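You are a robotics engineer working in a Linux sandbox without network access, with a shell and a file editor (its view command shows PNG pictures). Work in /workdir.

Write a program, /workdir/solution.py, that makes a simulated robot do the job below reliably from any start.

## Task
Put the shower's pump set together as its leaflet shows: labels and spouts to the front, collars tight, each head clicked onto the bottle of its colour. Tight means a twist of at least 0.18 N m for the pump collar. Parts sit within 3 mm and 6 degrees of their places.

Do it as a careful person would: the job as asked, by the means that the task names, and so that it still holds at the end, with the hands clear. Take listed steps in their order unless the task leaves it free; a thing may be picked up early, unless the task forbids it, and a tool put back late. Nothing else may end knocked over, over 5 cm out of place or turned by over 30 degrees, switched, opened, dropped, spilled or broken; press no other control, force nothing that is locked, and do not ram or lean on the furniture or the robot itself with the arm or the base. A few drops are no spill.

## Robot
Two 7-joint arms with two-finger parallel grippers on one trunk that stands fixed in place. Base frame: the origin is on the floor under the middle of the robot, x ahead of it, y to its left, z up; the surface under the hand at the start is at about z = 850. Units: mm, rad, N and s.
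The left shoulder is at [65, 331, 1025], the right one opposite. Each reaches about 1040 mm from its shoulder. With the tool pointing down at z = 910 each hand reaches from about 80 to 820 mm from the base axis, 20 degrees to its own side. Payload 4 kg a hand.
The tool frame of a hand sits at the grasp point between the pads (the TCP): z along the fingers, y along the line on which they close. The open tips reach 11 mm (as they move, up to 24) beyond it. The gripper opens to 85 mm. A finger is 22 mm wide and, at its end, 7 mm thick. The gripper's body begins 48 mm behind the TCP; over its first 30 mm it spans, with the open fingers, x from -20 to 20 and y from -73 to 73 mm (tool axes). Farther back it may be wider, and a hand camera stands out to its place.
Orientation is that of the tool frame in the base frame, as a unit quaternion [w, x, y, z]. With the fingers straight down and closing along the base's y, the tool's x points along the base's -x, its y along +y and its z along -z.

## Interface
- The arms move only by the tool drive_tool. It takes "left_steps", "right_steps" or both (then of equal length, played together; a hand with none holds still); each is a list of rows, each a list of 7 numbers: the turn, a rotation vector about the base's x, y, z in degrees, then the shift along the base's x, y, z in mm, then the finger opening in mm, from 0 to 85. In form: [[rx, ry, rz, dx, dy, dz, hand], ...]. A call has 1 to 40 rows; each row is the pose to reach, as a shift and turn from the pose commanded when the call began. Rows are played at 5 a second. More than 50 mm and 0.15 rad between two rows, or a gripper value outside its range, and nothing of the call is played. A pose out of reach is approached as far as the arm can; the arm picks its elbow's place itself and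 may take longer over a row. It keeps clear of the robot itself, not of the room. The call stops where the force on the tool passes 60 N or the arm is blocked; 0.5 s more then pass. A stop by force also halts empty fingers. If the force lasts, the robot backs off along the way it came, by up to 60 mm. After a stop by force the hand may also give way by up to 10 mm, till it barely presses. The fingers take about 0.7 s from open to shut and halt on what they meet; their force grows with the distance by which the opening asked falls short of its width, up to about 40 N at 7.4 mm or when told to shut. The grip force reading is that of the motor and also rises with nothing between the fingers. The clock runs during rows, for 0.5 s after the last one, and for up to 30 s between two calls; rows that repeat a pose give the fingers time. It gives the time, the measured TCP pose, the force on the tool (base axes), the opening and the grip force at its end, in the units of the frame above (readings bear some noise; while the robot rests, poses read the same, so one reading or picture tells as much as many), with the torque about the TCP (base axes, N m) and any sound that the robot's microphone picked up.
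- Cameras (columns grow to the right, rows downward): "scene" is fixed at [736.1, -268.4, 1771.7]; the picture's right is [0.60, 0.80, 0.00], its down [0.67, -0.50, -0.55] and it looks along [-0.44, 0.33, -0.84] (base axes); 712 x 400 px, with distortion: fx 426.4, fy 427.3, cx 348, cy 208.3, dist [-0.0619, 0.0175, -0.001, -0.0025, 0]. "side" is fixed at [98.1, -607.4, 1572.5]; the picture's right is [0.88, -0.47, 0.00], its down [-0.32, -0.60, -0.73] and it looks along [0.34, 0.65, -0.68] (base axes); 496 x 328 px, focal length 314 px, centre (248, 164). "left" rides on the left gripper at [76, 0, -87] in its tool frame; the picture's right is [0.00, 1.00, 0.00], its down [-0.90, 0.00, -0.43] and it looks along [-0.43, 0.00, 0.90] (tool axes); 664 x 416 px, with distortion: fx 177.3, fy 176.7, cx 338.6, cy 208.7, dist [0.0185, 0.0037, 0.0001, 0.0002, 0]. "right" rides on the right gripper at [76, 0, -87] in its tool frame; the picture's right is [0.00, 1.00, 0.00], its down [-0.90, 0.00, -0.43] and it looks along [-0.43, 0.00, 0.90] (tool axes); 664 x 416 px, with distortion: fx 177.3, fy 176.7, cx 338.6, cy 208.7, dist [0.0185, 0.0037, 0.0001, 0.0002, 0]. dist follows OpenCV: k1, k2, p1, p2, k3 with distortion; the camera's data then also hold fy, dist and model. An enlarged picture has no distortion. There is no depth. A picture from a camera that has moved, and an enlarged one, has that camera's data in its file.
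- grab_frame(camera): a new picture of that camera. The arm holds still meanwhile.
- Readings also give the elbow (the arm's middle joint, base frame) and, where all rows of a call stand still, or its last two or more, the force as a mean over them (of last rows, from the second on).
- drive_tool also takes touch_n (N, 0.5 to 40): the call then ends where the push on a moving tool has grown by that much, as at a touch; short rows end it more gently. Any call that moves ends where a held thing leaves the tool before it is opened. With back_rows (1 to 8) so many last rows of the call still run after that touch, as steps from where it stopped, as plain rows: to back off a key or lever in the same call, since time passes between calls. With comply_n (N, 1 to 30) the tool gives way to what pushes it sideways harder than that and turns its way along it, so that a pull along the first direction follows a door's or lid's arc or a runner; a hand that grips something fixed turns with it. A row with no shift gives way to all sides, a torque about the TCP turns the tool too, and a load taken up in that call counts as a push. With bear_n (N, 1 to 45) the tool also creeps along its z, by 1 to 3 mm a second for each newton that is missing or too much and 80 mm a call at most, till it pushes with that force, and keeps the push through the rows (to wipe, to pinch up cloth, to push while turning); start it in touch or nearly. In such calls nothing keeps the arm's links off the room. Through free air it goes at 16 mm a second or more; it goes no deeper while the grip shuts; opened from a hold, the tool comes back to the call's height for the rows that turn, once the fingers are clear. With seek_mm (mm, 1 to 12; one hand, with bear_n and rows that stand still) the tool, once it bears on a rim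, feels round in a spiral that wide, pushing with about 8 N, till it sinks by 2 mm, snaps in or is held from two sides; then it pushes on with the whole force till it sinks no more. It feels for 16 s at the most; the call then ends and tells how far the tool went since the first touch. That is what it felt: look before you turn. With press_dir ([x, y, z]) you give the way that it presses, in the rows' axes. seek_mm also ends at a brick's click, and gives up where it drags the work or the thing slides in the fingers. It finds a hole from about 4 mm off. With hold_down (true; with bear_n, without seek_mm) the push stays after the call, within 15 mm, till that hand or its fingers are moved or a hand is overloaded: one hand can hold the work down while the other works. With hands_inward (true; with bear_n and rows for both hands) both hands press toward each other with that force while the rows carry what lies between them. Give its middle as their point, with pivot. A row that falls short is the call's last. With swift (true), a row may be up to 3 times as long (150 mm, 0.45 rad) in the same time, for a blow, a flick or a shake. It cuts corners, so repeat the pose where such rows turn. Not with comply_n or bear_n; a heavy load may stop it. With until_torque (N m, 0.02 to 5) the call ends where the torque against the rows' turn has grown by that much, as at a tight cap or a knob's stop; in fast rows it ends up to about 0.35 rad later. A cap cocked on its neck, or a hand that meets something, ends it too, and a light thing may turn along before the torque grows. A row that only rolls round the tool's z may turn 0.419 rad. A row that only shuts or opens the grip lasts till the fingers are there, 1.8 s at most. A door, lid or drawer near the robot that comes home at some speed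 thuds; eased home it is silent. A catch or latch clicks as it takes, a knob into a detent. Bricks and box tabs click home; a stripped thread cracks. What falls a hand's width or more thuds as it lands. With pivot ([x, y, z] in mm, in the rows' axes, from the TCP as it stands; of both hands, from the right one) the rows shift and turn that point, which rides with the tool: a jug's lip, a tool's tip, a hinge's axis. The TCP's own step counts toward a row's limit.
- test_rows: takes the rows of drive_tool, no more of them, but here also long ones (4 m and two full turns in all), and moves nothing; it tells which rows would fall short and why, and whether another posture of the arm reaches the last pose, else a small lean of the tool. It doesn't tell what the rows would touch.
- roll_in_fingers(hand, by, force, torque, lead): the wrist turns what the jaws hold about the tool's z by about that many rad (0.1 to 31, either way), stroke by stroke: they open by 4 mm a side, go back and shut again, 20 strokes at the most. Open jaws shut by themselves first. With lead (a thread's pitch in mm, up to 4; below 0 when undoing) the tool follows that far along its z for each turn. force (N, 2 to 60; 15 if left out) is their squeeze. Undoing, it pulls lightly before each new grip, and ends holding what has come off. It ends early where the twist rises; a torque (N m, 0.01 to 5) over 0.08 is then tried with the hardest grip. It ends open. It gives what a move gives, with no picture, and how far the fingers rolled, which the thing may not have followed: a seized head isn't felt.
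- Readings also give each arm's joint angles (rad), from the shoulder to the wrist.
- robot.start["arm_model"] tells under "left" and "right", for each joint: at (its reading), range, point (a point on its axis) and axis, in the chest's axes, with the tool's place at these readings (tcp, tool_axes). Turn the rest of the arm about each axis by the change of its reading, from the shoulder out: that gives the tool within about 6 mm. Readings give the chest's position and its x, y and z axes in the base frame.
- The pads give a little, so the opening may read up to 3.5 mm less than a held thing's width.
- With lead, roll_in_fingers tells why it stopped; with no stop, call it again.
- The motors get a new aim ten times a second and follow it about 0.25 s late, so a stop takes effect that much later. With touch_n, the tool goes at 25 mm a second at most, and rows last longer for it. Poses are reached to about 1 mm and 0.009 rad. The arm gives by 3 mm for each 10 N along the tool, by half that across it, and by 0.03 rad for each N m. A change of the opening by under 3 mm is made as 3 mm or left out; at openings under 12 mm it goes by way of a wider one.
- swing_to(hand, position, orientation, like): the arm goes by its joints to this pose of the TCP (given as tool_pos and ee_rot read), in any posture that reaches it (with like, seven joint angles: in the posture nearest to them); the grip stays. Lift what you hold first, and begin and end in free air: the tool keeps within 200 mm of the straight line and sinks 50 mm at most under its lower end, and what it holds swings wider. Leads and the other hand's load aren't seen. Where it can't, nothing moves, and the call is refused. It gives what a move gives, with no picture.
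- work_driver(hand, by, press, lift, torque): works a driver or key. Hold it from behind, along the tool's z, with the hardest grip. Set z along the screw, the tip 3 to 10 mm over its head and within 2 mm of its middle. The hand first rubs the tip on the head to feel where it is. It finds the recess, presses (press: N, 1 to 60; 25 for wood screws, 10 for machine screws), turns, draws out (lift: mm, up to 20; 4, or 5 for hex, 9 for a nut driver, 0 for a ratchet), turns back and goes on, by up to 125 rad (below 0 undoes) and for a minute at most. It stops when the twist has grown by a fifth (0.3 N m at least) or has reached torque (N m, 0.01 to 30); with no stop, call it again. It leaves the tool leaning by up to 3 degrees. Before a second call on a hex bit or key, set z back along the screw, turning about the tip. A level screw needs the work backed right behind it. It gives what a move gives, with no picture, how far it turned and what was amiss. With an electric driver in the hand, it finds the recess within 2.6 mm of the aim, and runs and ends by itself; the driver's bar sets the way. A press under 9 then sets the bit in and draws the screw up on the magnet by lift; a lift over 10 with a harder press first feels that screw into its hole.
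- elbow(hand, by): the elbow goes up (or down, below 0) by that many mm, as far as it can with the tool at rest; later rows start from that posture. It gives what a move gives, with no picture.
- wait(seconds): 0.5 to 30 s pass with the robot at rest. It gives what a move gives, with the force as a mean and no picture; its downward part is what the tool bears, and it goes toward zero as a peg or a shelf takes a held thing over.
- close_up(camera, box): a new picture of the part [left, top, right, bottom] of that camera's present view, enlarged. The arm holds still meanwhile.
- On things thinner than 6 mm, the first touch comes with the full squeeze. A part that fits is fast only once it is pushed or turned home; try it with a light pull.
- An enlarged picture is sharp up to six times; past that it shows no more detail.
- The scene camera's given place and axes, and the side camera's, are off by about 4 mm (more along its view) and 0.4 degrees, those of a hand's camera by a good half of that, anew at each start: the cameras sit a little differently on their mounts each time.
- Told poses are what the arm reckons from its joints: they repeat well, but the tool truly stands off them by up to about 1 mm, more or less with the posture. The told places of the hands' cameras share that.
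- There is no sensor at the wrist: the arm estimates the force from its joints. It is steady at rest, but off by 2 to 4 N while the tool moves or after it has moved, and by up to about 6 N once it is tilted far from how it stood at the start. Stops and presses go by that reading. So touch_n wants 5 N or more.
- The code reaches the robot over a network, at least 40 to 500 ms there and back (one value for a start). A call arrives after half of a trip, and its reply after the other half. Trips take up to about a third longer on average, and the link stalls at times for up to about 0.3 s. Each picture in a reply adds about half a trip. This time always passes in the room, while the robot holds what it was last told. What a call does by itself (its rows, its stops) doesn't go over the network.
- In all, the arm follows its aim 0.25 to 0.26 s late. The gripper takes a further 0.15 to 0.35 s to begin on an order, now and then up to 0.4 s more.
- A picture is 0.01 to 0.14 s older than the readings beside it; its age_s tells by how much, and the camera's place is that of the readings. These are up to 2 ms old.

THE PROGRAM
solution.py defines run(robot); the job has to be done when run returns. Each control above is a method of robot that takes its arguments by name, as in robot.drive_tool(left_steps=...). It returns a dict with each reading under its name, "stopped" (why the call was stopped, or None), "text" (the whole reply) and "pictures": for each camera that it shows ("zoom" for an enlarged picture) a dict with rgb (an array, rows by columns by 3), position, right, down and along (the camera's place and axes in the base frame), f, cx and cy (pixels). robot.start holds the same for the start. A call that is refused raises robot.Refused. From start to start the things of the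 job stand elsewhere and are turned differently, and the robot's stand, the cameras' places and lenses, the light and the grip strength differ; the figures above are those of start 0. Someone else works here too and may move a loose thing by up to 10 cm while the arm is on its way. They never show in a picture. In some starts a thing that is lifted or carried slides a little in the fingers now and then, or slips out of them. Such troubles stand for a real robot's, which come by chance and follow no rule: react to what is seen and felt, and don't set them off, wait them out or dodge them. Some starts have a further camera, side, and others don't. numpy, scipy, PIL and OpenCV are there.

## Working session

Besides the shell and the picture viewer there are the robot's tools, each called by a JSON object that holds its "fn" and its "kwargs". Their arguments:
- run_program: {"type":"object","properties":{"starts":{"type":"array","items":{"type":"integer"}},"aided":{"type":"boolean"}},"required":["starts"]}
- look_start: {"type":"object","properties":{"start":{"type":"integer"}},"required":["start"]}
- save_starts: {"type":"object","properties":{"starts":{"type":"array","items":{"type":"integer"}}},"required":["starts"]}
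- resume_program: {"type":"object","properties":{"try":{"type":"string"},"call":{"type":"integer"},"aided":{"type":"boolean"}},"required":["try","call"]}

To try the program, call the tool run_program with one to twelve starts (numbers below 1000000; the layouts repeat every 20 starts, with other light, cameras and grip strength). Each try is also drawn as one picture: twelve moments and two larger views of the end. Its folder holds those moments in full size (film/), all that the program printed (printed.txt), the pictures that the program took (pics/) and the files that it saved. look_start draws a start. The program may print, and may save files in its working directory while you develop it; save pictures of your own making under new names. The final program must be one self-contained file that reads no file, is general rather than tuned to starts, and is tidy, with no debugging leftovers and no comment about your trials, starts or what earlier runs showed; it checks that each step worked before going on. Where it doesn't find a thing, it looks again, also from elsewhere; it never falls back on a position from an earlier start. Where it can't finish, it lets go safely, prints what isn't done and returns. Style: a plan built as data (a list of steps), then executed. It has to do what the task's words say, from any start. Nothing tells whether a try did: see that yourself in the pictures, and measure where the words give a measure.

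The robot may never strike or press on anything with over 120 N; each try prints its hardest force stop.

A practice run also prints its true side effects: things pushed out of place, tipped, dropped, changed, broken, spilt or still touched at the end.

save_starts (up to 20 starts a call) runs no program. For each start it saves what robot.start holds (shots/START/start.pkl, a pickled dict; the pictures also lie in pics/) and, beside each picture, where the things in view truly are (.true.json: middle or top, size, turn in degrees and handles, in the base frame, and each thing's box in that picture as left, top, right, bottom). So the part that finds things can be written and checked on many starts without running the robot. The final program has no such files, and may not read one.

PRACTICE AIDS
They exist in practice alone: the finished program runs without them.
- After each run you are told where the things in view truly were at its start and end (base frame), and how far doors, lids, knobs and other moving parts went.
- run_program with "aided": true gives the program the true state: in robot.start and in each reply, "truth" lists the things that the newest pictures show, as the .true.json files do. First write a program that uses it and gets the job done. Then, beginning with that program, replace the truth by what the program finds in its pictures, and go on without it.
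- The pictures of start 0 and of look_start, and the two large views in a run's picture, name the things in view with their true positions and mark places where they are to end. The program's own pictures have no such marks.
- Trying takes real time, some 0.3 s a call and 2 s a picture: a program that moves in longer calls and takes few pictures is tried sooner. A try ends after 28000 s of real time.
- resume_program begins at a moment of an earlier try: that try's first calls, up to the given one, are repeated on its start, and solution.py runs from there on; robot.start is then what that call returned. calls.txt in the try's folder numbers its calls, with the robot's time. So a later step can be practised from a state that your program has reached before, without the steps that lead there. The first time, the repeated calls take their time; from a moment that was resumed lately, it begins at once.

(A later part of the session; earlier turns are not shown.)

```bash
cd /workdir; cat src/10_geometry.py src/20_shapes.py
```

```text
import contextlib
import functools
import itertools
from dataclasses import dataclass

import cv2
import numpy as np
from scipy.optimize import least_squares
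from scipy.spatial.transform import Rotation

# ---------------------------------------------------------------------------
# Geometry. Lengths are in mm, angles in degrees, poses are 4 x 4 matrices.
# ---------------------------------------------------------------------------

UP = np.array([0.0, 0.0, 1.0])
norm = np.linalg.norm
inv = np.linalg.inv


def unit(v):
    return v / (norm(v, axis=-1, keepdims=True) + 1e-12)


def wrap(angle):
    return (angle + 180.0) % 360.0 - 180.0


def heading(v):
    return float(np.degrees(np.arctan2(v[1], v[0])))


def angle_between(a, b):
    return float(np.degrees(np.arccos(np.clip(unit(a) @ unit(b), -1.0, 1.0))))


def shift(x=0.0, y=0.0, z=0.0):
    pose = np.eye(4)
    pose[:3, 3] = x, y, z
    return pose


def turn(x=0.0, y=0.0, z=0.0):
    pose = np.eye(4)
    pose[:3, :3] = cv2.Rodrigues(np.radians([x, y, z]).astype(float))[0]
    return pose


def turn_vector(pose):
    return Rotation.from_matrix(pose[:3, :3]).as_rotvec(degrees=True)


def turn_onto(a, b):
    """The least turn that takes direction a to direction b."""
    return turn(*(unit(np.cross(a, b)) * angle_between(a, b)))


def carry(pose, points):
    return np.asarray(points, float) @ pose[:3, :3].T + pose[:3, 3]


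def lean_of(pose):
    return angle_between(pose[:3, 2], UP)


def span(low, high, step):
    return np.linspace(low, high, int(round(abs(high - low) / step)) + 1)


def around(limit, step):
    """Zero and the steps to either side of it, the smallest first."""
    return sorted(step * np.arange(-(limit // step), limit // step + 1), key=abs)


def grid(*axes):
    return np.stack(np.meshgrid(*axes, indexing="ij"), -1).reshape(-1, len(axes)).astype(float)


# An edge is a table of samples: point, tangent, radius, slope. Where the radius
# is not zero, the point lies on the axis of a round body and the edge is that
# body's outline as the camera sees it.


def line(a, b, r0=0.0, r1=0.0, step=1.2):
    a, b = np.array(a, float), np.array(b, float)
    length = norm(b - a)
    count = max(2, int(length / step))
    t = ((np.arange(count) + 0.5) / count)[:, None]
    slope = (abs(r1) - abs(r0)) / length
    return np.hstack([a + t * (b - a), 0 * t + unit(b - a), r0 + t * (r1 - r0), 0 * t + slope])


def flanks(a, b, r0, r1, step=1.2):
    return np.vstack([line(a, b, r0, r1, step), line(a, b, -r0, -r1, step)])


def ring(z, r, x=0.0, y=0.0, step=1.2):
    t = np.linspace(0, 2 * np.pi, max(12, int(2 * np.pi * r / step)), endpoint=False)
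    c, s, o = np.cos(t), np.sin(t), 0 * t
    return np.stack([x + r * c, y + r * s, z + o, -s, c, o, o, o], 1)


def polygon(corners, step=3.0):
    return np.vstack([line(a, b, step=step) for a, b in zip(corners, np.roll(corners, 1, 0))])


def rectangle(x, y, z, half_x, half_y, step=3.0):
    signs = ((-1, -1), (1, -1), (1, 1), (-1, 1))
    return polygon([(x + i * half_x, y + j * half_y, z) for i, j in signs], step)


class Rod:
    """A solid cylinder or cut cone from a to b; plain numbers are heights on the z axis."""

    def __init__(self, a, b, r0, r1=None):
        self.a, self.b = (UP * end if np.isscalar(end) else np.array(end, float) for end in (a, b))
        self.r0, self.r1 = r0, r0 if r1 is None else r1
        self.length, self.axis = norm(self.b - self.a), unit(self.b - self.a)

    def distance(self, points):
        offset = points - self.a
        along = offset @ self.axis
        radial = np.sqrt(np.maximum(np.einsum("...i,...i", offset, offset) - along**2, 0))
        side = radial - self.r0 - (self.r1 - self.r0) * np.clip(along / self.length, 0, 1)
        end = np.maximum(-along, along - self.length)
        return np.where((side > 0) & (end > 0), np.hypot(side, end), np.maximum(side, end))

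    def outline(self):
        return [flanks(self.a, self.b, self.r0, self.r1)]

    def surface(self):
        step = max(4.0, max(self.r0, self.r1) / 3.5)
        frame = shift(*self.a) @ turn_onto(UP, self.axis)
        heights = span(0, self.length, min(step, self.length))
        rings = [(z, np.interp(z, (0, self.length), (self.r0, self.r1))) for z in heights]
        rings += [(z, r) for z, top in (rings[0], rings[-1]) for r in np.arange(step / 2, top, step)]
        return carry(frame, np.vstack([ring(z, r, step=step)[:, :3] for z, r in rings]))


class Block:
    """A solid box between two corners, with its edges rounded by a radius."""

    def __init__(self, low, high, radius=0.0):
        self.middle = (np.array(low, float) + high) / 2
        self.half = abs(np.array(high, float) - low) / 2
        self.radius = radius

    def distance(self, points):
        q = abs(points - self.middle) - self.half + self.radius
        return norm(np.maximum(q, 0), axis=-1) + np.minimum(q.max(-1), 0) - self.radius

    def outline(self):
        if not self.radius:
            return []
        corners = self.middle + grid((-1, 1), (-1, 1), (-1, 1)) * (self.half - self.radius)
        pairs = [(a, b) for a, b in itertools.combinations(corners, 2) if np.sum(a != b) == 1]
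        return [flanks(a, b, self.radius, self.radius, max(1.0, norm(a - b) / 60)) for a, b in pairs]

    def surface(self):
        step = max(4.0, np.median(self.half) / 2.2)
        points = grid(*(span(-h, h, min(step, 2 * h)) for h in self.half))
        return self.middle + points[(abs(points) > self.half - 1e-6).any(1)]


class Placed:
    """A solid at a pose within its body."""

    def __init__(self, solid, pose):
        self.solid, self.pose = solid, pose

    def distance(self, points):
        return self.solid.distance(carry(inv(self.pose), points))

    def surface(self):
        return carry(self.pose, self.solid.surface())


class Shape:
    """A rigid body: its solids, the edges that show in pictures, and how true to size those are."""

    def __init__(self, solids, edges=(), outlined=True, tolerance=0.3):
        self.solids, self.tolerance = solids, tolerance
        self.edges = np.vstack([*edges, *(e for solid in solids if outlined for e in solid.outline())])
        self.skin = self.surface()
        self.middle = (self.skin.min(0) + self.skin.max(0)) / 2
        self.half = self.skin.max(0) - self.middle
        self.reach = norm(self.skin - self.middle, axis=1).max()

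    def surface(self):
        points = np.vstack([solid.surface() for solid in self.solids])
        return points[self.distance(points) > -0.1]

    def distance(self, points):
        return np.min([solid.distance(points) for solid in self.solids], 0)

    def gap(self, pose, points, limit):
        """The distance of each point from the body at that pose, up to a limit."""
        local = carry(inv(pose), points)
        near = np.all(abs(local - self.middle) < self.half + limit, -1)
        gaps = np.full(near.shape, float(limit))
        if near.any():
            gaps[near] = np.minimum(self.distance(local[near]), limit)
        return gaps

    def hides(self, pose, points, eye, margin=-0.12):
        """Which points the body hides from the eye."""
        rays = unit(eye - points)
        to_middle = carry(pose, self.middle) - points
        nearest = np.sum(to_middle * rays, 1)
        tested = (norm(to_middle - rays * nearest[:, None], axis=1) < self.reach + 1) & (nearest > -self.reach)
        steps = np.arange(0, 2 * self.reach, min(2.5, max(1.0, self.reach / 30)))
        along = np.maximum(nearest[tested] - self.reach, 0.6)[:, None] + steps
        along = np.minimum(along, norm(eye - points[tested], axis=1)[:, None] - 25)
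        marched = points[tested, None] + rays[tested, None] * along[..., None]
        tested[tested] = (self.gap(pose, marched, 3.0) < margin).any(1)
        return tested

    def contour(self, pose, eye):
        """Points and tangents of all edges as seen from the eye, and which of them exist."""
        points, tangents = carry(pose, self.edges[:, :3]), self.edges[:, 3:6] @ pose[:3, :3].T
        radius, slope = self.edges[:, 6:7], self.edges[:, 7:8]
        along = np.sum((eye - points) * tangents, 1, keepdims=True)
        across = eye - points - along * tangents
        cosine = (abs(radius) + slope * along) / (norm(across, axis=1, keepdims=True) + 1e-9)
        sine = np.sign(radius) * np.sqrt(np.maximum(1 - cosine**2, 0))
        outward = cosine * unit(across) + sine * np.cross(tangents, unit(across))
        return points + abs(radius) * outward, tangents + slope * outward, abs(cosine[:, 0]) < 0.97


# ---------------------------------------------------------------------------
# The shapes of the kit. Each origin is the middle of the foot; the front is -y.
# ---------------------------------------------------------------------------

POCKETS = {"orange": (-76, 24), "green": (0, 24), "blue": (76, 24)}
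FUNNEL_SOCKET, BRUSH_SOCKET = (-40, -34), (45, -34)
CADDY_FLOOR, TRAY_FLOOR, NOMINAL_TABLE = 16.0, 5.0, 850.0


def post(x, y, low, high, radius):
    return Rod((x, y, low), (x, y, high), radius)


def caddy_shape():
    solids, edges = [Block((-120, -60, 0), (120, 60, CADDY_FLOOR), 2)], []
    for (x, y), top, outer, inner in ((FUNNEL_SOCKET, 40, 10.3, 4.9), (BRUSH_SOCKET, 44, 11.8, 6.4)):
        solids.append(post(x, y, CADDY_FLOOR, top, outer))
        edges += [ring(top, outer, x, y), ring(top, inner, x, y)]
    for x, y in POCKETS.values():
        edges += [rectangle(x, y, 41.7, half, half) for half in (26.85, 32.7)]
        for side in (-1, 1):
            solids.append(Block((x + side * 26.85, y - 32.7, 16), (x + side * 32.7, y + 32.7, 41.7)))
            solids.append(Block((x - 32.7, y + side * 26.85, 16), (x + 32.7, y + side * 32.7, 41.7)))
    return Shape(solids, edges, tolerance=0.1)


def tray_shape(holders):
    solids = [Block((-125, -130, 0), (125, 130, TRAY_FLOOR))]
    for side in (-1, 1):
        solids.append(Block((side * 122, -130, 0), (side * 125, 130, 9)))
        solids.append(Block((-125, side * 127, 0), (125, side * 130, 9)))
    solids += [post(x, y, TRAY_FLOOR, top, radius) for x, y, top, radius in holders]
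    rims = [ring(top, radius, x, y, 3.0) for x, y, top, radius in holders]
    return Shape(solids, [rectangle(0, 0, z, 124.8, 129.8, 5.0) for z in (0, 9)] + rims)


def tip_of(opening):
    """How far the finger tips reach beyond the TCP; they swing on links of 57.5 mm."""
    return np.sqrt(57.5**2 - (opening / 2 - 5.7) ** 2) - 33.6


@functools.lru_cache(maxsize=64)
def gripper_shape(opening):
    """The hand in its tool frame: palm, wrist, plug, camera and both fingers."""
    tip, y = tip_of(opening), opening / 2 - 0.1
    solids = [
        Block((-20, -43, -102), (20, 43, -48)),
        Rod(-200, -101, 39),
        Block((-57, -16, -120), (-28, 16, -82)),
        Block((38, -8, -127), (70, 8, -100)),
        Block((63, -15, -116), (98, 15, -82)),
        Block((30, -47, -170), (80, 47, -143)),
    ]
    edges = []
    for s in (-1, 1):
        solids += [
            Block((-11, s * y, tip - 37.5), (11, s * (y + 6.7), tip)),
            Block((-7.5, s * (y + 6), tip - 38), (7.5, s * (y + 13.8), tip - 5)),
            Block((-17, s * (y + 2), tip - 56), (17, s * (y + 16), tip - 37)),
            Block((-19.5, s * 8, -50), (19.5, s * (y + 16), tip - 56)),
            Rod((0, s * (y + 26), tip - 48), (0, s * (58 + y / 6), -62 - y / 2), 10),
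        ]
        edges += [
            line((-10.5, s * y, tip - 8), (-10.5, s * y, tip - 28)),
            line((11, s * (y + 1.5), tip - 2.95), (11, s * (y + 6), tip - 2.95), step=0.25),
            line((11, s * (y + 6.7), tip - 3), (11, s * (y + 6.7), tip - 20)),
            line((11, s * (y + 1.58), tip - 4), (11, s * (y + 1.58), tip - 28)),
        ]
    return Shape(solids, edges, outlined=False, tolerance=0.0)


CADDY = caddy_shape()
SMALL_PARTS_TRAY = tray_shape(
    [(-42, y, 13, 9.8) for y in (92, 37, -18)] + [(-92, y, 11, 9.8) for y in (92, 38, -16)]
)
TALL_PARTS_TRAY = tray_shape(
    [(-1, y, 35, 6.3) for y in (-90, -28, 34)] + [(-80, -68.5, 26, 7), (-79, 20.5, 32, 9)]
)
LEAFLET_LEAN = turn(y=30.5)
LEAFLET = Shape(
    [Placed(Block((0, -212, 0), (6, 212, 303)), LEAFLET_LEAN)],
    [polygon(carry(LEAFLET_LEAN, [(0, -212, 0), (0, 212, 0), (0, 212, 303), (0, -212, 303)]), 6.0)],
    outlined=False,
)
BOTTLE = Shape(
    [Block((-25.85, -25.85, 0), (25.85, 25.85, 100), 6), Rod(100, 113.9, 12.4)],
    [ring(113.9, 12.3, step=2), ring(113.9, 9.5, step=2), ring(100, 12.7, step=2)],
)
BARREL = Shape(
    [Rod(108.1, 110.1, 12.1), Rod(69.5, 108.1, 9), Rod(62, 69.5, 2.6, 9), Rod(0, 62, 2.6)],
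    [ring(110.1, 12.1), ring(108.1, 12.1), ring(110.1, 6.55), ring(69.5, 9), ring(0, 2.6)],
)
SPRING = Shape([Rod(0.5, 21.2, 5.85)], [ring(0.5, 5.85), ring(21.2, 5.85)])
PISTON = Shape(
    [Rod(0, 0.8, 5.3, 6.05), Rod(0.8, 10, 6.05), Rod(10, 43.1, 4.1), Rod(43.1, 44, 4.1, 3.35)],
    [ring(0.8, 6.05, step=0.8), ring(10, 6.05, step=0.8), ring(43.1, 4.1), ring(44, 3.35, step=0.5)],
)
COLLAR = Shape(
    [Rod(0, 13.6, 15.9), Rod(13.6, 16.9, 15.9, 15), Rod(16.9, 21, 15, 7.6)],
    [ring(0, 15.9), ring(16.9, 15), ring(21, 4.75, step=0.6)],
)
HEAD = Shape(
    [
        Rod(0, 16.5, 11),
        Rod(16.5, 18, 11, 9.5),
        Rod((0, -8, 13), (0, -30, 12), 3.8, 3.7),
        Rod((0, -30, 12), (0, -37.3, 8), 3.7, 3.3),
    ],
    [ring(0, 11), ring(16.5, 11), ring(18, 9.5)],
)
FUNNEL = Shape(
    [Rod(46, 56, 21), Rod(24, 46, 4.4, 21), Rod(0, 24, 4.4)],
    [ring(56, 21), ring(56, 18.5), ring(46, 21), ring(0, 4.4)],
)
BRUSH = Shape(
    [Rod(68, 106, 10.45), Rod(60, 68, 1.2), Rod(0, 60, 6.03)],
    [ring(106, 10.1), ring(68, 10.45), ring(0, 6.03)],
)
```

```bash
cd /workdir; cat src/30_vision.py
```

```text
# ---------------------------------------------------------------------------
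# Pictures, and how shapes are fitted to them.
# ---------------------------------------------------------------------------

EDGE_DIRECTIONS = 8
TRAY_GREY = 120.0

# Ranges of hue, saturation and value, once the trays' grey is balanced to TRAY_GREY.
TINTS = {
    "orange": ((12, 36), (0.68, 1), (0.42, 9)),
    "amber": ((22, 48), (0.57, 1), (0.56, 9)),
    "green": ((85, 160), (0.28, 1), (0.12, 9)),
    "blue": ((195, 245), (0.38, 1), (0.15, 9)),
    "yellow": ((35, 60), (0.68, 1), (0.2, 9)),
    "red": ((-20, 14), (0.48, 1), (0.15, 9)),
    "purple": ((255, 310), (0.35, 1), (0.1, 9)),
    "white": ((-40, 320), (0, 0.22), (0.56, 9)),
    "paper": ((-40, 320), (0, 0.3), (0.3, 9)),
    "grey": ((-40, 320), (0, 0.28), (0.15, 9)),
    "black": ((-40, 320), (0, 0.5), (0, 0.29)),
}


def picture_pose(picture):
    pose = shift(*picture["position"])
    axes = np.array([picture["right"], picture["down"], picture["along"]]).T
    pose[:3, :3] = Rotation.from_matrix(axes).as_matrix()
    return pose


def sample(image, pixels):
    column, row = np.moveaxis(np.rint(pixels).astype(int), -1, 0)
    return image[np.clip(row, 0, image.shape[0] - 1), np.clip(column, 0, image.shape[1] - 1)]


class Camera:
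    """A hand camera: its mount as told and as measured, and its white balance."""

    def __init__(self, told):
        self.told = self.mount = told
        self.gains = np.ones(3, np.float32)


class View:
    """A close-up, with the pose and the opening that the hand had then."""

    def __init__(self, picture, camera, tool, opening):
        self.rgb, self.focus = np.asarray(picture["rgb"], np.uint8), float(picture["f"])
        self.centre = np.array([picture["cx"], picture["cy"]]) - 0.5
        self.camera, self.tool = camera, tool
        self.hand = gripper_shape(round(float(np.clip(opening, 0, 85.5)), 1))

    @property
    def pose(self):
        return self.tool @ self.camera.mount

    @property
    def eye(self):
        return self.pose[:3, 3]

    def pixels(self, seen):
        return seen[..., :2] / np.maximum(seen[..., 2:], 1.0) * self.focus + self.centre

    def project(self, points):
        return self.pixels(carry(inv(self.pose), points))

    def scale(self, point):
        """Pixels per mm at the point."""
        return self.focus / np.maximum(carry(inv(self.pose), point)[..., 2], 1.0)

    def frames(self, pixels):
        return np.all((pixels > 3) & (pixels < np.array(self.rgb.shape[1::-1]) - 4), -1)

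    def tint(self, name):
        """For each pixel, how much it looks like that colour, or like coiled wire."""
        colours = cv2.GaussianBlur(self.rgb * self.camera.gains, (0, 0), 0.6)
        if name == "wire":
            grey = np.log(colours.mean(2) + 40)
            ridges = cv2.morphologyEx(grey, cv2.MORPH_TOPHAT, cv2.getStructuringElement(cv2.MORPH_ELLIPSE, (5, 5)))
            return np.clip(4 * cv2.GaussianBlur(np.clip((ridges - 0.05) / 0.06, 0, 1), (0, 0), 2.0), 0, 1)
        hsv = cv2.cvtColor(colours / 255, cv2.COLOR_RGB2HSV)
        hsv[..., 0] = (hsv[..., 0] + 40) % 360 - 40
        low, high = np.array(TINTS[name], float).T
        return cv2.inRange(hsv, low, high) / np.float32(255)

    @functools.lru_cache(maxsize=10)
    def slopes(self):
        image = cv2.GaussianBlur(np.sqrt(self.rgb.astype(np.float32) + 8) * 20, (0, 0), 1.0)
        return cv2.Sobel(image, -1, 1, 0) / 8, cv2.Sobel(image, -1, 0, 1) / 8

    @functools.lru_cache(maxsize=10)
    def edge_gaps(self):
        """For each pixel and direction, the distance to the nearest edge that runs that way."""
        gx, gy = self.slopes()
        xx, yy, xy = (gx * gx).sum(2), (gy * gy).sum(2), (gx * gy).sum(2)
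        angle, strength = 0.5 * np.arctan2(2 * xy, xx - yy), 50 * np.sqrt(xx + yy)
        dx, dy = (np.int16(strength * part(angle)) for part in (np.cos, np.sin))
        edges = cv2.Canny(dx, dy, 110, 220, L2gradient=True) > 0
        ways = np.arange(EDGE_DIRECTIONS, dtype=np.float32) * np.float32(np.pi / EDGE_DIRECTIONS)
        blanks = [np.uint8(~(edges & (abs(np.cos(angle - way)) > 0.93))) for way in ways]
        return np.dstack([cv2.distanceTransform(blank, cv2.DIST_L2, 3).clip(0, 99) for blank in blanks])


class Outline:
    """Those edges of a shape that one view shows, and their matches in the picture."""

    def __init__(self, view, shape, pose, others=()):
        points, tangents, shown = shape.contour(pose, view.eye)
        shown &= view.frames(view.project(points))
        hand = [] if shape is view.hand else [(view.hand, view.tool)]
        for body, place in [*hand, *others]:
            shown[shown] = ~body.hides(place, points[shown], view.eye, 0.3)
        shown[shown] = ~shape.hides(pose, points[shown], view.eye)
        self.view, self.count = view, int(shown.sum())
        self.points, self.tangents = carry(inv(pose), points[shown]), tangents[shown] @ pose[:3, :3]
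        self.doubt = np.hypot(1.0, shape.tolerance * view.scale(points[shown]))

    def trace(self, seen):
        """Pixels and normals of the edges, for a pose of the shape in the camera's frame."""
        pixels = self.view.pixels(carry(seen, self.points))
        way = unit(self.view.pixels(carry(seen, self.points + 0.1 * self.tangents)) - pixels)
        return pixels, way[:, ::-1] * (-1, 1)

    def agreement(self, pose, shifts, slack):
        """For each shift of the pose, how many samples lie within the slack (mm) of an edge."""
        normals = self.trace(inv(self.view.pose) @ pose)[1]
        way = np.rint(np.arctan2(normals[:, 1], normals[:, 0]) / np.pi * EDGE_DIRECTIONS).astype(int)
        pixels = self.view.project(carry(pose, self.points) + shifts[:, None])
        gaps = self.view.edge_gaps()
        column, row = np.moveaxis(np.clip(np.rint(pixels), 0, np.array(gaps.shape[1::-1]) - 1).astype(int), -1, 0)
        reach = np.maximum(1.5, slack * self.view.scale(carry(pose, self.points)))
        return np.exp(-0.5 * (gaps[row, column, way % EDGE_DIRECTIONS] / reach) ** 2).sum(1)

    def match(self, seen, reach):
        """Looks for an edge on either side of each sample, up to that many pixels away."""
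        pixels, self.normals = self.trace(seen)
        steps = np.arange(-reach - 1, reach + 1.1, 0.5)
        probes = np.float32(pixels[:, None] + self.normals[:, None] * steps[:, None])
        gx, gy = (cv2.remap(slope, probes, None, cv2.INTER_LINEAR) for slope in self.view.slopes())
        nx, ny = self.normals[:, None, :1], self.normals[:, None, 1:]
        across, along = norm(gx * nx + gy * ny, axis=2), norm(gy * nx - gx * ny, axis=2)
        here = across[:, 2:-2]
        peaks = (here > across[:, 1:-3]) & (here >= across[:, 3:-1]) & (here > np.maximum(1.5, 2 * along[:, 2:-2]))
        merit = peaks * np.sqrt(here) * np.exp(-2 * (steps[2:-2] / reach) ** 2)
        each, best = np.arange(self.count), merit.argmax(1) + 2
        before, at, after = (across[each, best + k] for k in (-2, 0, 2))
        offsets = steps[best] + np.clip(0.5 * (before - after) / (before - 2 * at + after - 1e-9), -0.5, 0.5)
        self.matches, self.matched = pixels + self.normals * offsets[:, None], merit.max(1) > 0

    def misses(self, seen):
        pixels = self.view.pixels(carry(seen, self.points))
        return (np.sum((pixels - self.matches) * self.normals, 1) / self.doubt)[self.matched]


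def fit(outlines, seen_at, spread, reaches=(8, 5, 3, 3)):
    """The changes that lay the outlines onto their pictures' edges.

    seen_at gives, for a vector of changes, each shape's pose in its camera's frame;
    spread tells how large each change is expected to be.
    """
    spread = np.asarray(spread, float)
    axes = np.diag(spread)[spread > 0]
    shown = [index for index, outline in enumerate(outlines) if outline.count]
    amounts = np.zeros(len(axes))

    def misses(amounts):
        poses = seen_at(amounts @ axes)
        return np.concatenate([[], *(outlines[index].misses(poses[index]) for index in shown)])

    for reach in reaches:
        poses = seen_at(amounts @ axes)
        for index in shown:
            outlines[index].match(poses[index], reach)
        now, step = misses(amounts), np.zeros(len(axes))
        slopes = np.array([(misses(amounts + 1e-4 * way) - now) / 1e-4 for way in np.eye(len(axes))])
        for _ in range(8):
            weights = 0.5 / (1 + ((now + step @ slopes) / (reach / 4)) ** 2) ** 2
            weighted = slopes * weights
            step = -np.linalg.solve(weighted @ slopes.T + np.eye(len(axes)), weighted @ now + amounts)
        amounts = amounts + step
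    return amounts @ axes


def nudged(pose, change, pivot=(0, 0, 0)):
    """The pose shifted and turned in its parent's axes, about a point of its own."""
    centre = carry(pose, pivot)
    return shift(*(centre + change[:3])) @ turn(*change[3:6]) @ shift(*-centre) @ pose


def support(outlines, pose):
    """The share of the outlines that lies on edges of the pictures."""
    hits = sum(outline.agreement(pose, np.zeros((1, 3)), 0.4)[0] for outline in outlines if outline.count)
    return hits / max(12, sum(outline.count for outline in outlines))


def tint_peaks(views, marks, rests, low, high, step, count):
    """The poses over a rectangle at which the marks fall best on their tints in all views.

    A mark is a tint, a weight and points; a rest is a pose over the base frame's origin.
    """
    pad = int(max(norm(points, axis=1).max() for _, _, points in marks) / step) + 2
    columns, rows = (int((b - a) / step) + 1 for a, b in zip(low, high))
    cells = grid(np.arange(-pad, columns + pad), np.arange(-pad, rows + pad), [0]) * step + (*low, 0)
    tints = {tint: [view.tint(tint) for view in views] for tint, _, _ in marks}

    @functools.lru_cache(maxsize=None)
    def layer(tint, height):
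        total, seen = 0.0, 0.3
        for view, mask in zip(views, tints[tint]):
            pixels = view.project(cells + UP * height)
            shown = view.frames(pixels)
            total, seen = total + shown * sample(mask, pixels), seen + shown
        return np.float32(total / seen).reshape(columns + 2 * pad, rows + 2 * pad)

    scores = np.zeros((len(rests), columns, rows), np.float32)
    for score, rest in zip(scores, rests):
        for tint, weight, points in marks:
            for i, j, k in np.rint(carry(rest, points) / step).astype(int) + (pad, pad, 0):
                score += weight / len(points) * layer(tint, k * step)[i : i + columns, j : j + rows]
    best, peaks, clear = scores.max(0), [], int(10 / step) + 1
    for _ in range(count):
        i, j = np.unravel_index(best.argmax(), best.shape)
        peaks.append((best[i, j], shift(low[0] + i * step, low[1] + j * step) @ rests[scores[:, i, j].argmax()]))
        best[max(0, i - clear) : i + clear + 1, max(0, j - clear) : j + clear + 1] = -9
    return peaks


def balance(camera, views, points):
    """Sets the camera's white balance by the trays, which are most of what is grey at these points."""
    pixels = [view.project(points) for view in views]
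    colours = np.vstack([sample(view.rgb, p[view.frames(p)]) for view, p in zip(views, pixels)]) + 1.0
    saturation = 1 - colours.min(1) / colours.max(1)
    grey = saturation < np.mean(np.percentile(saturation, (15, 70)))
    camera.gains = np.float32(TRAY_GREY / np.median(colours[grey], 0))


def outlines_of(views, shape, pose, others=()):
    return [outline for view in views if (outline := Outline(view, shape, pose, others)).count]


def best_trial(outlines, poses, shifts, slack):
    """Of all the poses with all the shifts, the one whose outlines lie best on edges."""
    votes = np.zeros((len(poses), len(shifts))) - 1e-3 * norm(shifts, axis=1)
    for outline in outlines:
        votes += [outline.agreement(pose, shifts, slack) for pose in poses]
    pose, offset = np.unravel_index(votes.argmax(), votes.shape)
    return shift(*shifts[offset]) @ poses[pose]


def align(views, shape, pose, slide, spread, others=(), reaches=(6, 4, 3)):
    """Slides a shape onto the edges in the views, by up to slide mm, and fits it there.

    Gives the pose and its support; spread is as for fit, in the base frame's axes.
    """
    outlines = outlines_of(views, shape, pose, others)
    if not outlines:
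        return pose, 0.0
    step = max(0.5, slide / 6)
    trials = [nudged(pose, (0, 0, 0, 0, 0, yaw), shape.middle) for yaw in around(2 * spread[5], 1.0)]
    pose = best_trial(outlines, trials, grid(around(slide, step), around(slide, step), [0]), step)
    eyes = np.array([inv(outline.view.pose) for outline in outlines])
    change = fit(outlines, lambda change: eyes @ nudged(pose, change, shape.middle), spread, reaches)
    pose = nudged(pose, change, shape.middle)
    return pose, support(outlines, pose)


def calibrate(camera, finger_views, views, shape, pose):
    """Measures the camera's mount by the fingers and by a level shape seen from several sides."""
    camera.mount = camera.told
    fingers = [Outline(view, view.hand, view.tool) for view in finger_views]
    shifts = grid(span(-8.4, 8.4, 0.7), span(-8.4, 8.4, 0.7), span(-14, 14, 1.0))
    votes = sum(f.agreement(f.view.tool, shifts @ f.view.tool[:3, :3].T, 0.4) for f in fingers)
    camera.mount = mount = shift(*-shifts[votes.argmax()]) @ camera.told
    for slide in (12, 4):
        pose, _ = align(views, shape, pose, slide, (3, 3, 3, 0, 0, 2), reaches=(10, 7, 5))
    outlines = [Outline(view, shape, pose) for view in views]

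    def seen_at(change):
        eye, place = inv(nudged(mount, change[:6])), nudged(pose, change[6:])
        return [eye] * len(fingers) + [eye @ inv(view.tool) @ place for view in views]

    change = fit(fingers + outlines, seen_at, (2, 2, 2, 0.3, 0.3, 0.3, 2, 2, 2, 0, 0, 1), (6, 5, 4, 3, 3))
    camera.mount, pose = nudged(mount, change[:6]), nudged(pose, change[6:])
    return pose, support(outlines, pose), np.mean([support([f], f.view.tool) for f in fingers])
```

```bash
cd /workdir; cat src/35_things.py src/40_arm.py
```

```text
# ---------------------------------------------------------------------------
# The things on the bench, and what is known of them.
# ---------------------------------------------------------------------------

SEARCH_RANGE = (200, 280)


@dataclass(eq=False)
class Thing:
    """A thing, the marks (tint, weight, points) that it is known by, and its pose once found."""

    name: str
    shape: Shape
    marks: list
    yaws: range = range(1)
    pose: np.ndarray = None

    @property
    def kind(self):
        return self.name.split()[-1]

    @property
    def round(self):
        return len(self.yaws) == 1

    @property
    def middle(self):
        return carry(self.pose, self.shape.middle)

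    @property
    def height(self):
        return 2 * self.shape.middle[2]


def hoops(*heights_and_radii, x=0.0, y=0.0):
    return np.vstack([ring(z, r, x, y, 8.0)[:, :3] for z, r in heights_and_radii])


def border(x, y, z, half_x, half_y):
    return rectangle(x, y, z, half_x, half_y, 16.0)[:, :3]


def plain(tint, inside, outside, contrast=0.6):
    return [(tint, 1.0, inside), (tint, -contrast, outside)]


def new_caddy():
    plate = np.vstack([border(0, 0, 16, 113, 53), grid(span(-100, 100, 20), (-48, -18), [16])])
    floors = np.vstack([border(x, y, 16, 8, 8) for x, y in POCKETS.values()])
    rims = [border(x, y, 42, 30, 30) for x, y in POCKETS.values()]
    rims += [hoops((42, 8), x=x, y=y) for x, y in (FUNNEL_SOCKET, BRUSH_SOCKET)]
    weighted = [(0.6, plate), (0.4, floors), (-0.6, np.vstack(rims)), (-0.5, border(0, 0, 8, 132, 72))]
    return Thing("caddy", CADDY, [("black", *mark) for mark in weighted], range(0, 360, 5))


def new_tray(shape):
    inside = np.vstack([border(0, 0, 5, 117, 122), border(0, 0, 5, 70, 70)])
    return Thing("tray", shape, plain("grey", inside, border(0, 0, 0, 133, 138), 1.0), range(-21, 22, 3))


def new_leaflet():
    inside = grid([0], span(-200, 200, 20), (8, 16))
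    outside = np.vstack([grid([0], span(-200, 200, 50), [-12]), grid([0], (-224, 224), (6, 12, 18, 24))])
    marks = plain("paper", carry(LEAFLET_LEAN, inside), carry(LEAFLET_LEAN, outside), 1.0)
    return Thing("leaflet", LEAFLET, marks, range(-21, 22, 3))


def new_bottle(colour):
    marks = plain(colour, grid((-22, 22), (-22, 22), (8, 80, 96)), grid((-31, 0, 31), (-31, 0, 31), [96]))
    return Thing(f"{colour} bottle", BOTTLE, marks, range(0, 90, 6))


def new_barrel():
    marks = plain("white", hoops((110, 9.5), (108, 10), (80, 7)), hoops((110, 17)))
    return Thing("barrel", BARREL, marks + [("purple", -1.0, hoops((40, 2), (54, 2)))])


def new_spring():
    return Thing("spring", SPRING, plain("wire", hoops((3, 5), (12, 5), (21, 5)), hoops((3, 11), (21, 11))))


def new_piston():
    inside, outside = hoops((4, 4.5), (16, 2), (28, 2), (42, 2.5)), hoops((4, 10), (42, 8))
    return Thing("piston", PISTON, plain("red", inside, outside))


def new_collar():
    inside = hoops((2, 14), (14, 14), (18, 9), (20, 2))
    return Thing("collar", COLLAR, plain("black", inside, hoops((14, 21), (14, 25))))


def new_head(colour):
    tint = "amber" if colour == "orange" else colour
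    body = plain(tint, hoops((16, 8), (16, 4)), hoops((16, 15), (16, 19)))
    spout = plain(tint, grid([0], span(-30, -14, 2), [12]), grid((-7, 7), span(-30, -18, 4), [12]))
    marks = [(tint, weight / 2, points) for _, weight, points in body + spout]
    return Thing(f"{colour} head", HEAD, marks, range(0, 360, 5))


def new_funnel():
    return Thing("funnel", FUNNEL, plain("yellow", hoops((54, 19), (48, 17), (36, 9)), hoops((54, 26))))


def new_brush():
    bristles = plain("white", hoops((104, 8), (88, 8), (72, 8)), hoops((104, 15)))
    return Thing("brush", BRUSH, bristles + [("purple", 0.5, hoops((40, 3), (54, 3)))])


class Bench:
    """The table's height and all things that have been found on it."""

    def __init__(self):
        self.table = NOMINAL_TABLE
        self.caddy, self.leaflet = new_caddy(), new_leaflet()
        self.trays = {"left": new_tray(TALL_PARTS_TRAY), "right": new_tray(SMALL_PARTS_TRAY)}
        tall = [*map(new_bottle, POCKETS), new_brush(), new_funnel(), *(new_barrel() for _ in POCKETS)]
        small = [*map(new_head, POCKETS), *(new() for new in (new_collar, new_piston, new_spring) for _ in POCKETS)]
        self.kits = {"right": small, "left": tall}
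        self.parts = tall + small

    def known(self, *but):
        things = [self.caddy, self.leaflet, *self.trays.values(), *self.parts]
        return [thing for thing in things if thing.pose is not None and thing not in but]

    def bodies(self, *but):
        return [(thing.shape, thing.pose) for thing in self.known(*but)]

    def floor(self, point):
        """The height of the table, the tray or the caddy under the point."""
        for base, height in [(self.caddy, CADDY_FLOOR), *((tray, TRAY_FLOOR) for tray in self.trays.values())]:
            if base.pose is not None and all(abs(carry(inv(base.pose), point)[:2]) < base.shape.half[:2]):
                return self.table + height
        return self.table

    def find_fixture(self, thing, views, low, high):
        """Finds the caddy, a tray or the leaflet within a rectangle of the table."""
        rests = [shift(z=self.table) @ turn(z=yaw) for yaw in thing.yaws]
        fits = []
        for _, pose in tint_peaks(views, thing.marks, rests, low, high, 4.0, 8):
            fits.append(align(views, thing.shape, pose, 15, (3, 3, 0, 0, 0, 2), reaches=(8, 5, 3)))
            if fits[-1][1] > 0.6:
                break
        pose, share = max(fits, key=lambda found: found[1])
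        if share > 0.3:
            thing.pose = pose
        return share > 0.3

    def sightings(self, thing, views, centre, count):
        """Poses at which the views show such a thing standing, the clearest first."""
        rests = [shift(z=self.table + 3) @ turn(z=yaw) for yaw in thing.yaws]
        spread, found = (1, 1, 0.1, 0.3, 0.3, 0 if thing.round else 5), []
        low, high = centre[:2] - SEARCH_RANGE, centre[:2] + SEARCH_RANGE
        for score, pose in tint_peaks(views, thing.marks, rests, low, high, 2.0, count):
            if score > 0.25:
                pose[2, 3] = self.floor(pose[:3, 3])
                pose, share = align(views, thing.shape, pose, 4, spread)
                if share > 0.5:
                    found.append((score * share, pose))
        return [pose for _, pose in sorted(found, key=lambda pair: -pair[0])]

    def is_free(self, thing, pose):
        middle = carry(pose, [thing.shape.middle])
        return all(other.shape.gap(other.pose, middle, 5)[0] > 3 for other in self.known(thing) if other in self.parts)

    def find_parts(self, things, views, centre):
        """Looks for things that are alike; gives whether all of them were found."""
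        missing, alike = list(things), sum(part.name == things[0].name for part in self.parts)
        for pose in self.sightings(things[0], views, centre, alike + 3):
            if missing and self.is_free(missing[0], pose):
                missing.pop(0).pose = pose
        return not missing

    def find_label(self, bottle, views):
        """Turns the bottle's pose so that its front is the side that shows the label, if one does."""
        label, scores = grid(span(-18, 18, 4), [-26.2], span(35, 67, 4)), np.zeros(4)
        poses = [bottle.pose @ turn(z=90 * side) for side in range(4)]
        for view in views:
            white = view.tint("white")
            for side, pose in enumerate(poses):
                points = carry(pose, label)
                shown = view.frames(view.project(points)) & (unit(points - view.eye) @ pose[:3, 1] > 0.12)
                for shape, place in [(view.hand, view.tool), *self.bodies(bottle)]:
                    shown[shown] = ~shape.hides(place, points[shown], view.eye, 1.5)
                share = sample(white, view.project(points[shown])).sum() / max(shown.sum(), 0.6 * len(label))
                scores[side] = max(scores[side], share)
        bottle.pose = poses[scores.argmax()]
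        print("label", bottle.name, scores)  # DEV
        return scores.max() > max(0.5, np.sort(scores)[-2] + 0.3)

    def clearance(self, points, *but, limit=15.0):
        """How near the points come to the table or to any known thing."""
        low, high = points.min(0) - limit, points.max(0) + limit
        near = [t for t in self.known(*but) if norm(t.middle - np.clip(t.middle, low, high)) < t.shape.reach]
        return min(limit, points[:, 2].min() - self.table + 3, *(t.shape.gap(t.pose, points, limit).min() for t in near))


# ---------------------------------------------------------------------------
# The arms.
# ---------------------------------------------------------------------------

FINGERS_DOWN = turn(x=180)


class Trouble(Exception):
    """Something did not work out; the step is looked at anew and tried again."""


def tool_pose(position, azimuth, tilt=(0, 0, 0)):
    """Fingers down with the camera toward the azimuth, then tilted by a turn vector."""
    return shift(*position) @ turn(*tilt) @ turn(z=azimuth) @ FINGERS_DOWN


def azimuth_and_tilt(pose):
    tilt = turn_onto(-UP, pose[:3, 2])
    return heading((tilt.T @ pose)[:3, 0]), turn_vector(tilt)


class Arm:
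    """One arm with its camera. It keeps the commanded pose, to which all rows refer."""

    def __init__(self, robot, side, readings):
        self.robot, self.side, self.readings = robot, side, readings
        self.sign = 1 if side == "left" else -1
        model = readings["arm_model"][side]
        joints = np.array([*model["point"][1::2], model["tcp"]])
        self.shoulder = joints[0] + readings["chest position"]
        self.links = norm(np.diff(joints, axis=0), axis=1)
        self.aim = self.pose
        self.grip = min(85.0, self.opening)
        self.heard = ""
        self.camera = Camera(inv(self.pose) @ picture_pose(readings["pictures"][side]))

    def read(self, name):
        return np.array(self.readings[f"{self.side}_{name}"], float)

    @property
    def pose(self):
        pose = shift(*self.read("tool_pos"))
        pose[:3, :3] = Rotation.from_quat(np.roll(self.read("ee_rot"), -1)).as_matrix()
        return pose

    @property
    def opening(self):
        return float(self.read("opening"))

    def call(self, control, **arguments):
        try:
            reply = getattr(self.robot, control)(**arguments)
        except self.robot.Refused as refusal:
            raise Trouble(f"{control} was refused: {refusal}") from refusal
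        self.readings.update(reply)
        self.heard += str(reply.get("heard") or "")
        return reply

    def wrist_turn(self, pose):
        """About how far the last joint is from the middle of its range at that pose."""
        return wrap(azimuth_and_tilt(pose)[0] - heading(pose[:3, 3] - self.shoulder))

    def reaches(self, pose):
        """Whether the arm gets to the pose with its elbow up and its joints well within range."""
        upper, fore, hand = self.links
        wrist = carry(pose, -hand * UP) - self.shoulder
        if not 265 < norm(wrist) < upper + fore - 15 or abs(self.wrist_turn(pose)) > 135:
            return False
        way, along = unit(wrist), (upper**2 - fore**2 + wrist @ wrist) / (2 * norm(wrist))
        elbow = way * along + unit(UP - way * way[2]) * np.sqrt(upper**2 - along**2)
        return angle_between(wrist - elbow, pose[:3, 2]) < 112

    def play(self, poses, **options):
        rows = [[*turn_vector(pose @ inv(self.aim)), *(pose - self.aim)[:3, 3], self.grip] for pose in poses]
        reply = self.call("drive_tool", **{f"{self.side}_steps": np.array(rows).tolist()}, **options)
        self.aim = self.pose if reply["stopped"] or "bear_n" in options else poses[-1]
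        return reply

    def way_to(self, goal, step):
        """Poses along a straight line, turning the way round that the last joint allows."""
        (start, tilt), (end, end_tilt) = azimuth_and_tilt(self.aim), azimuth_and_tilt(goal)
        natural = heading(self.aim[:3, 3] - self.shoulder)
        by_joint = natural - self.sign * np.degrees(self.read("joint angles")[6])
        start = by_joint + wrap(start - by_joint)
        if abs(wrap(end - start)) < 15 and norm((goal - self.aim)[:2, 3]) < 60:
            end = start + wrap(end - start)
        else:
            end = heading(goal[:3, 3] - self.shoulder) + self.wrist_turn(goal)
        first, last = np.r_[self.aim[:3, 3], start, tilt], np.r_[goal[:3, 3], end, end_tilt]
        count = int(max(norm((last - first)[:3]) / step, (abs(end - start) + norm(end_tilt - tilt)) / 8)) + 1
        return [tool_pose(p[:3], p[3], p[4:]) for p in np.linspace(first, last, count + 1)[1:]]

    def move(self, goal, step=35.0, grip=None):
        """Goes to the goal through free air."""
        if grip is not None:
            self.grip = float(grip)
        for _ in range(2):
            poses = self.way_to(goal, step) + [goal]
            for chunk in np.array_split(poses, (len(poses) + 20) // 21):
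                if stopped := self.play(chunk)["stopped"]:
                    raise Trouble(f"the {self.side} arm was stopped: {stopped}")
            error = np.r_[(self.pose - goal)[:3, 3], turn_vector(self.pose @ inv(goal))]
            if norm(error[:3]) < 2.5 and norm(error[3:]) < 2:
                self.aim = nudged(goal, 0.3 * error)
                return
            self.aim = self.pose
        raise Trouble(f"the {self.side} arm fell short of its goal")

    def feel(self, goal, force, step=1.5):
        """Goes slowly toward the goal until it meets that force; gives how far it stays above it."""
        step = max(step, norm((goal - self.aim)[:3, 3]) / 37)
        self.play(self.way_to(goal, step) + [goal], touch_n=force)
        return (self.pose - goal)[2, 3]

    def rise(self, height, step=10.0):
        self.move(shift(z=height) @ self.aim, step)

    def home_in(self, goal, point):
        """Comes down onto the goal in small steps until a point of the tool frame is in line.

        Gives the shift by which the aim has to lie off the goal for that.
        """
        bias = np.zeros(3)
        for count, height in enumerate((1.5, 0, 1.5, 0, 1.5, 0)):
            self.play([shift(*(bias + UP * height)) @ goal])
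            error = (carry(self.pose, point) - carry(goal, point)) * (1, 1, 0)
            if count and norm(error) < 0.3 + 0.03 * count:
                break
            bias -= 0.5 * error
        print("homed", count, error, bias)  # DEV
        return shift(*bias)

    def travel(self, goal, height, grip=None):
        """Goes up to the height, across, and down to the goal."""
        wound = abs(self.read("joint angles")[0] - self.easy_joints(self.aim)[0]) > 0.9
        height += 60 * wound
        over = shift(z=max(0.0, height - goal[2, 3])) @ goal
        if self.aim[2, 3] < height - 5:
            self.rise(height - self.aim[2, 3], 25.0)
        if wound:
            self.swing(over)
        self.move(over, grip=grip)
        if goal[2, 3] < height:
            self.move(goal, 25.0)

    def easy_joints(self, pose):
        """Roughly the joint angles for that pose with the elbow straight up."""
        bearing = heading(carry(pose, -self.links[2] * UP) - self.shoulder)
        joints = self.read("joint angles") * (0, 0, 0, 1, 0, 1, 0)
        joints[[0, 6]] = -self.sign * np.radians([bearing, self.wrist_turn(pose)])
        return joints

    def swing(self, goal):
        """Goes there by the joints, which unwinds a shoulder that has turned against the upper arm."""
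        with contextlib.suppress(Trouble):
            self.call(
                "swing_to",
                hand=self.side,
                position=goal[:3, 3].tolist(),
                orientation=np.roll(Rotation.from_matrix(goal[:3, :3]).as_quat(), 1).tolist(),
                like=self.easy_joints(goal).tolist(),
            )
            self.aim = self.pose

    def set_grip(self, opening):
        self.grip = float(opening)
        self.play([self.aim] * 3)

    def look(self, point, width):
        """A close-up of the point that is at least that wide there, as far as the lens allows."""
        lens = self.robot.start["pictures"][self.side]
        size = np.array(lens["rgb"].shape[1::-1], float)
        seen = carry(inv(self.pose @ self.camera.mount), point)
        depth = max(seen[2], 20.0)
        half = size / 2 / np.clip(size[0] * depth / (lens["f"] * width), 1.3, 6.0)
        middle = np.clip(seen[:2] / depth * lens["f"] + (lens["cx"], lens["cy"]), half, size - half)
        box = [int(round(edge)) for edge in (*(middle - half), *(middle + half))]
        picture = self.call("close_up", camera=self.side, box=box)["pictures"]["zoom"]
        tool = picture_pose(picture) @ inv(self.camera.told)
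        tool[:3, 3] = self.read("tool_pos")
        return View(picture, self.camera, tool, self.opening)
```

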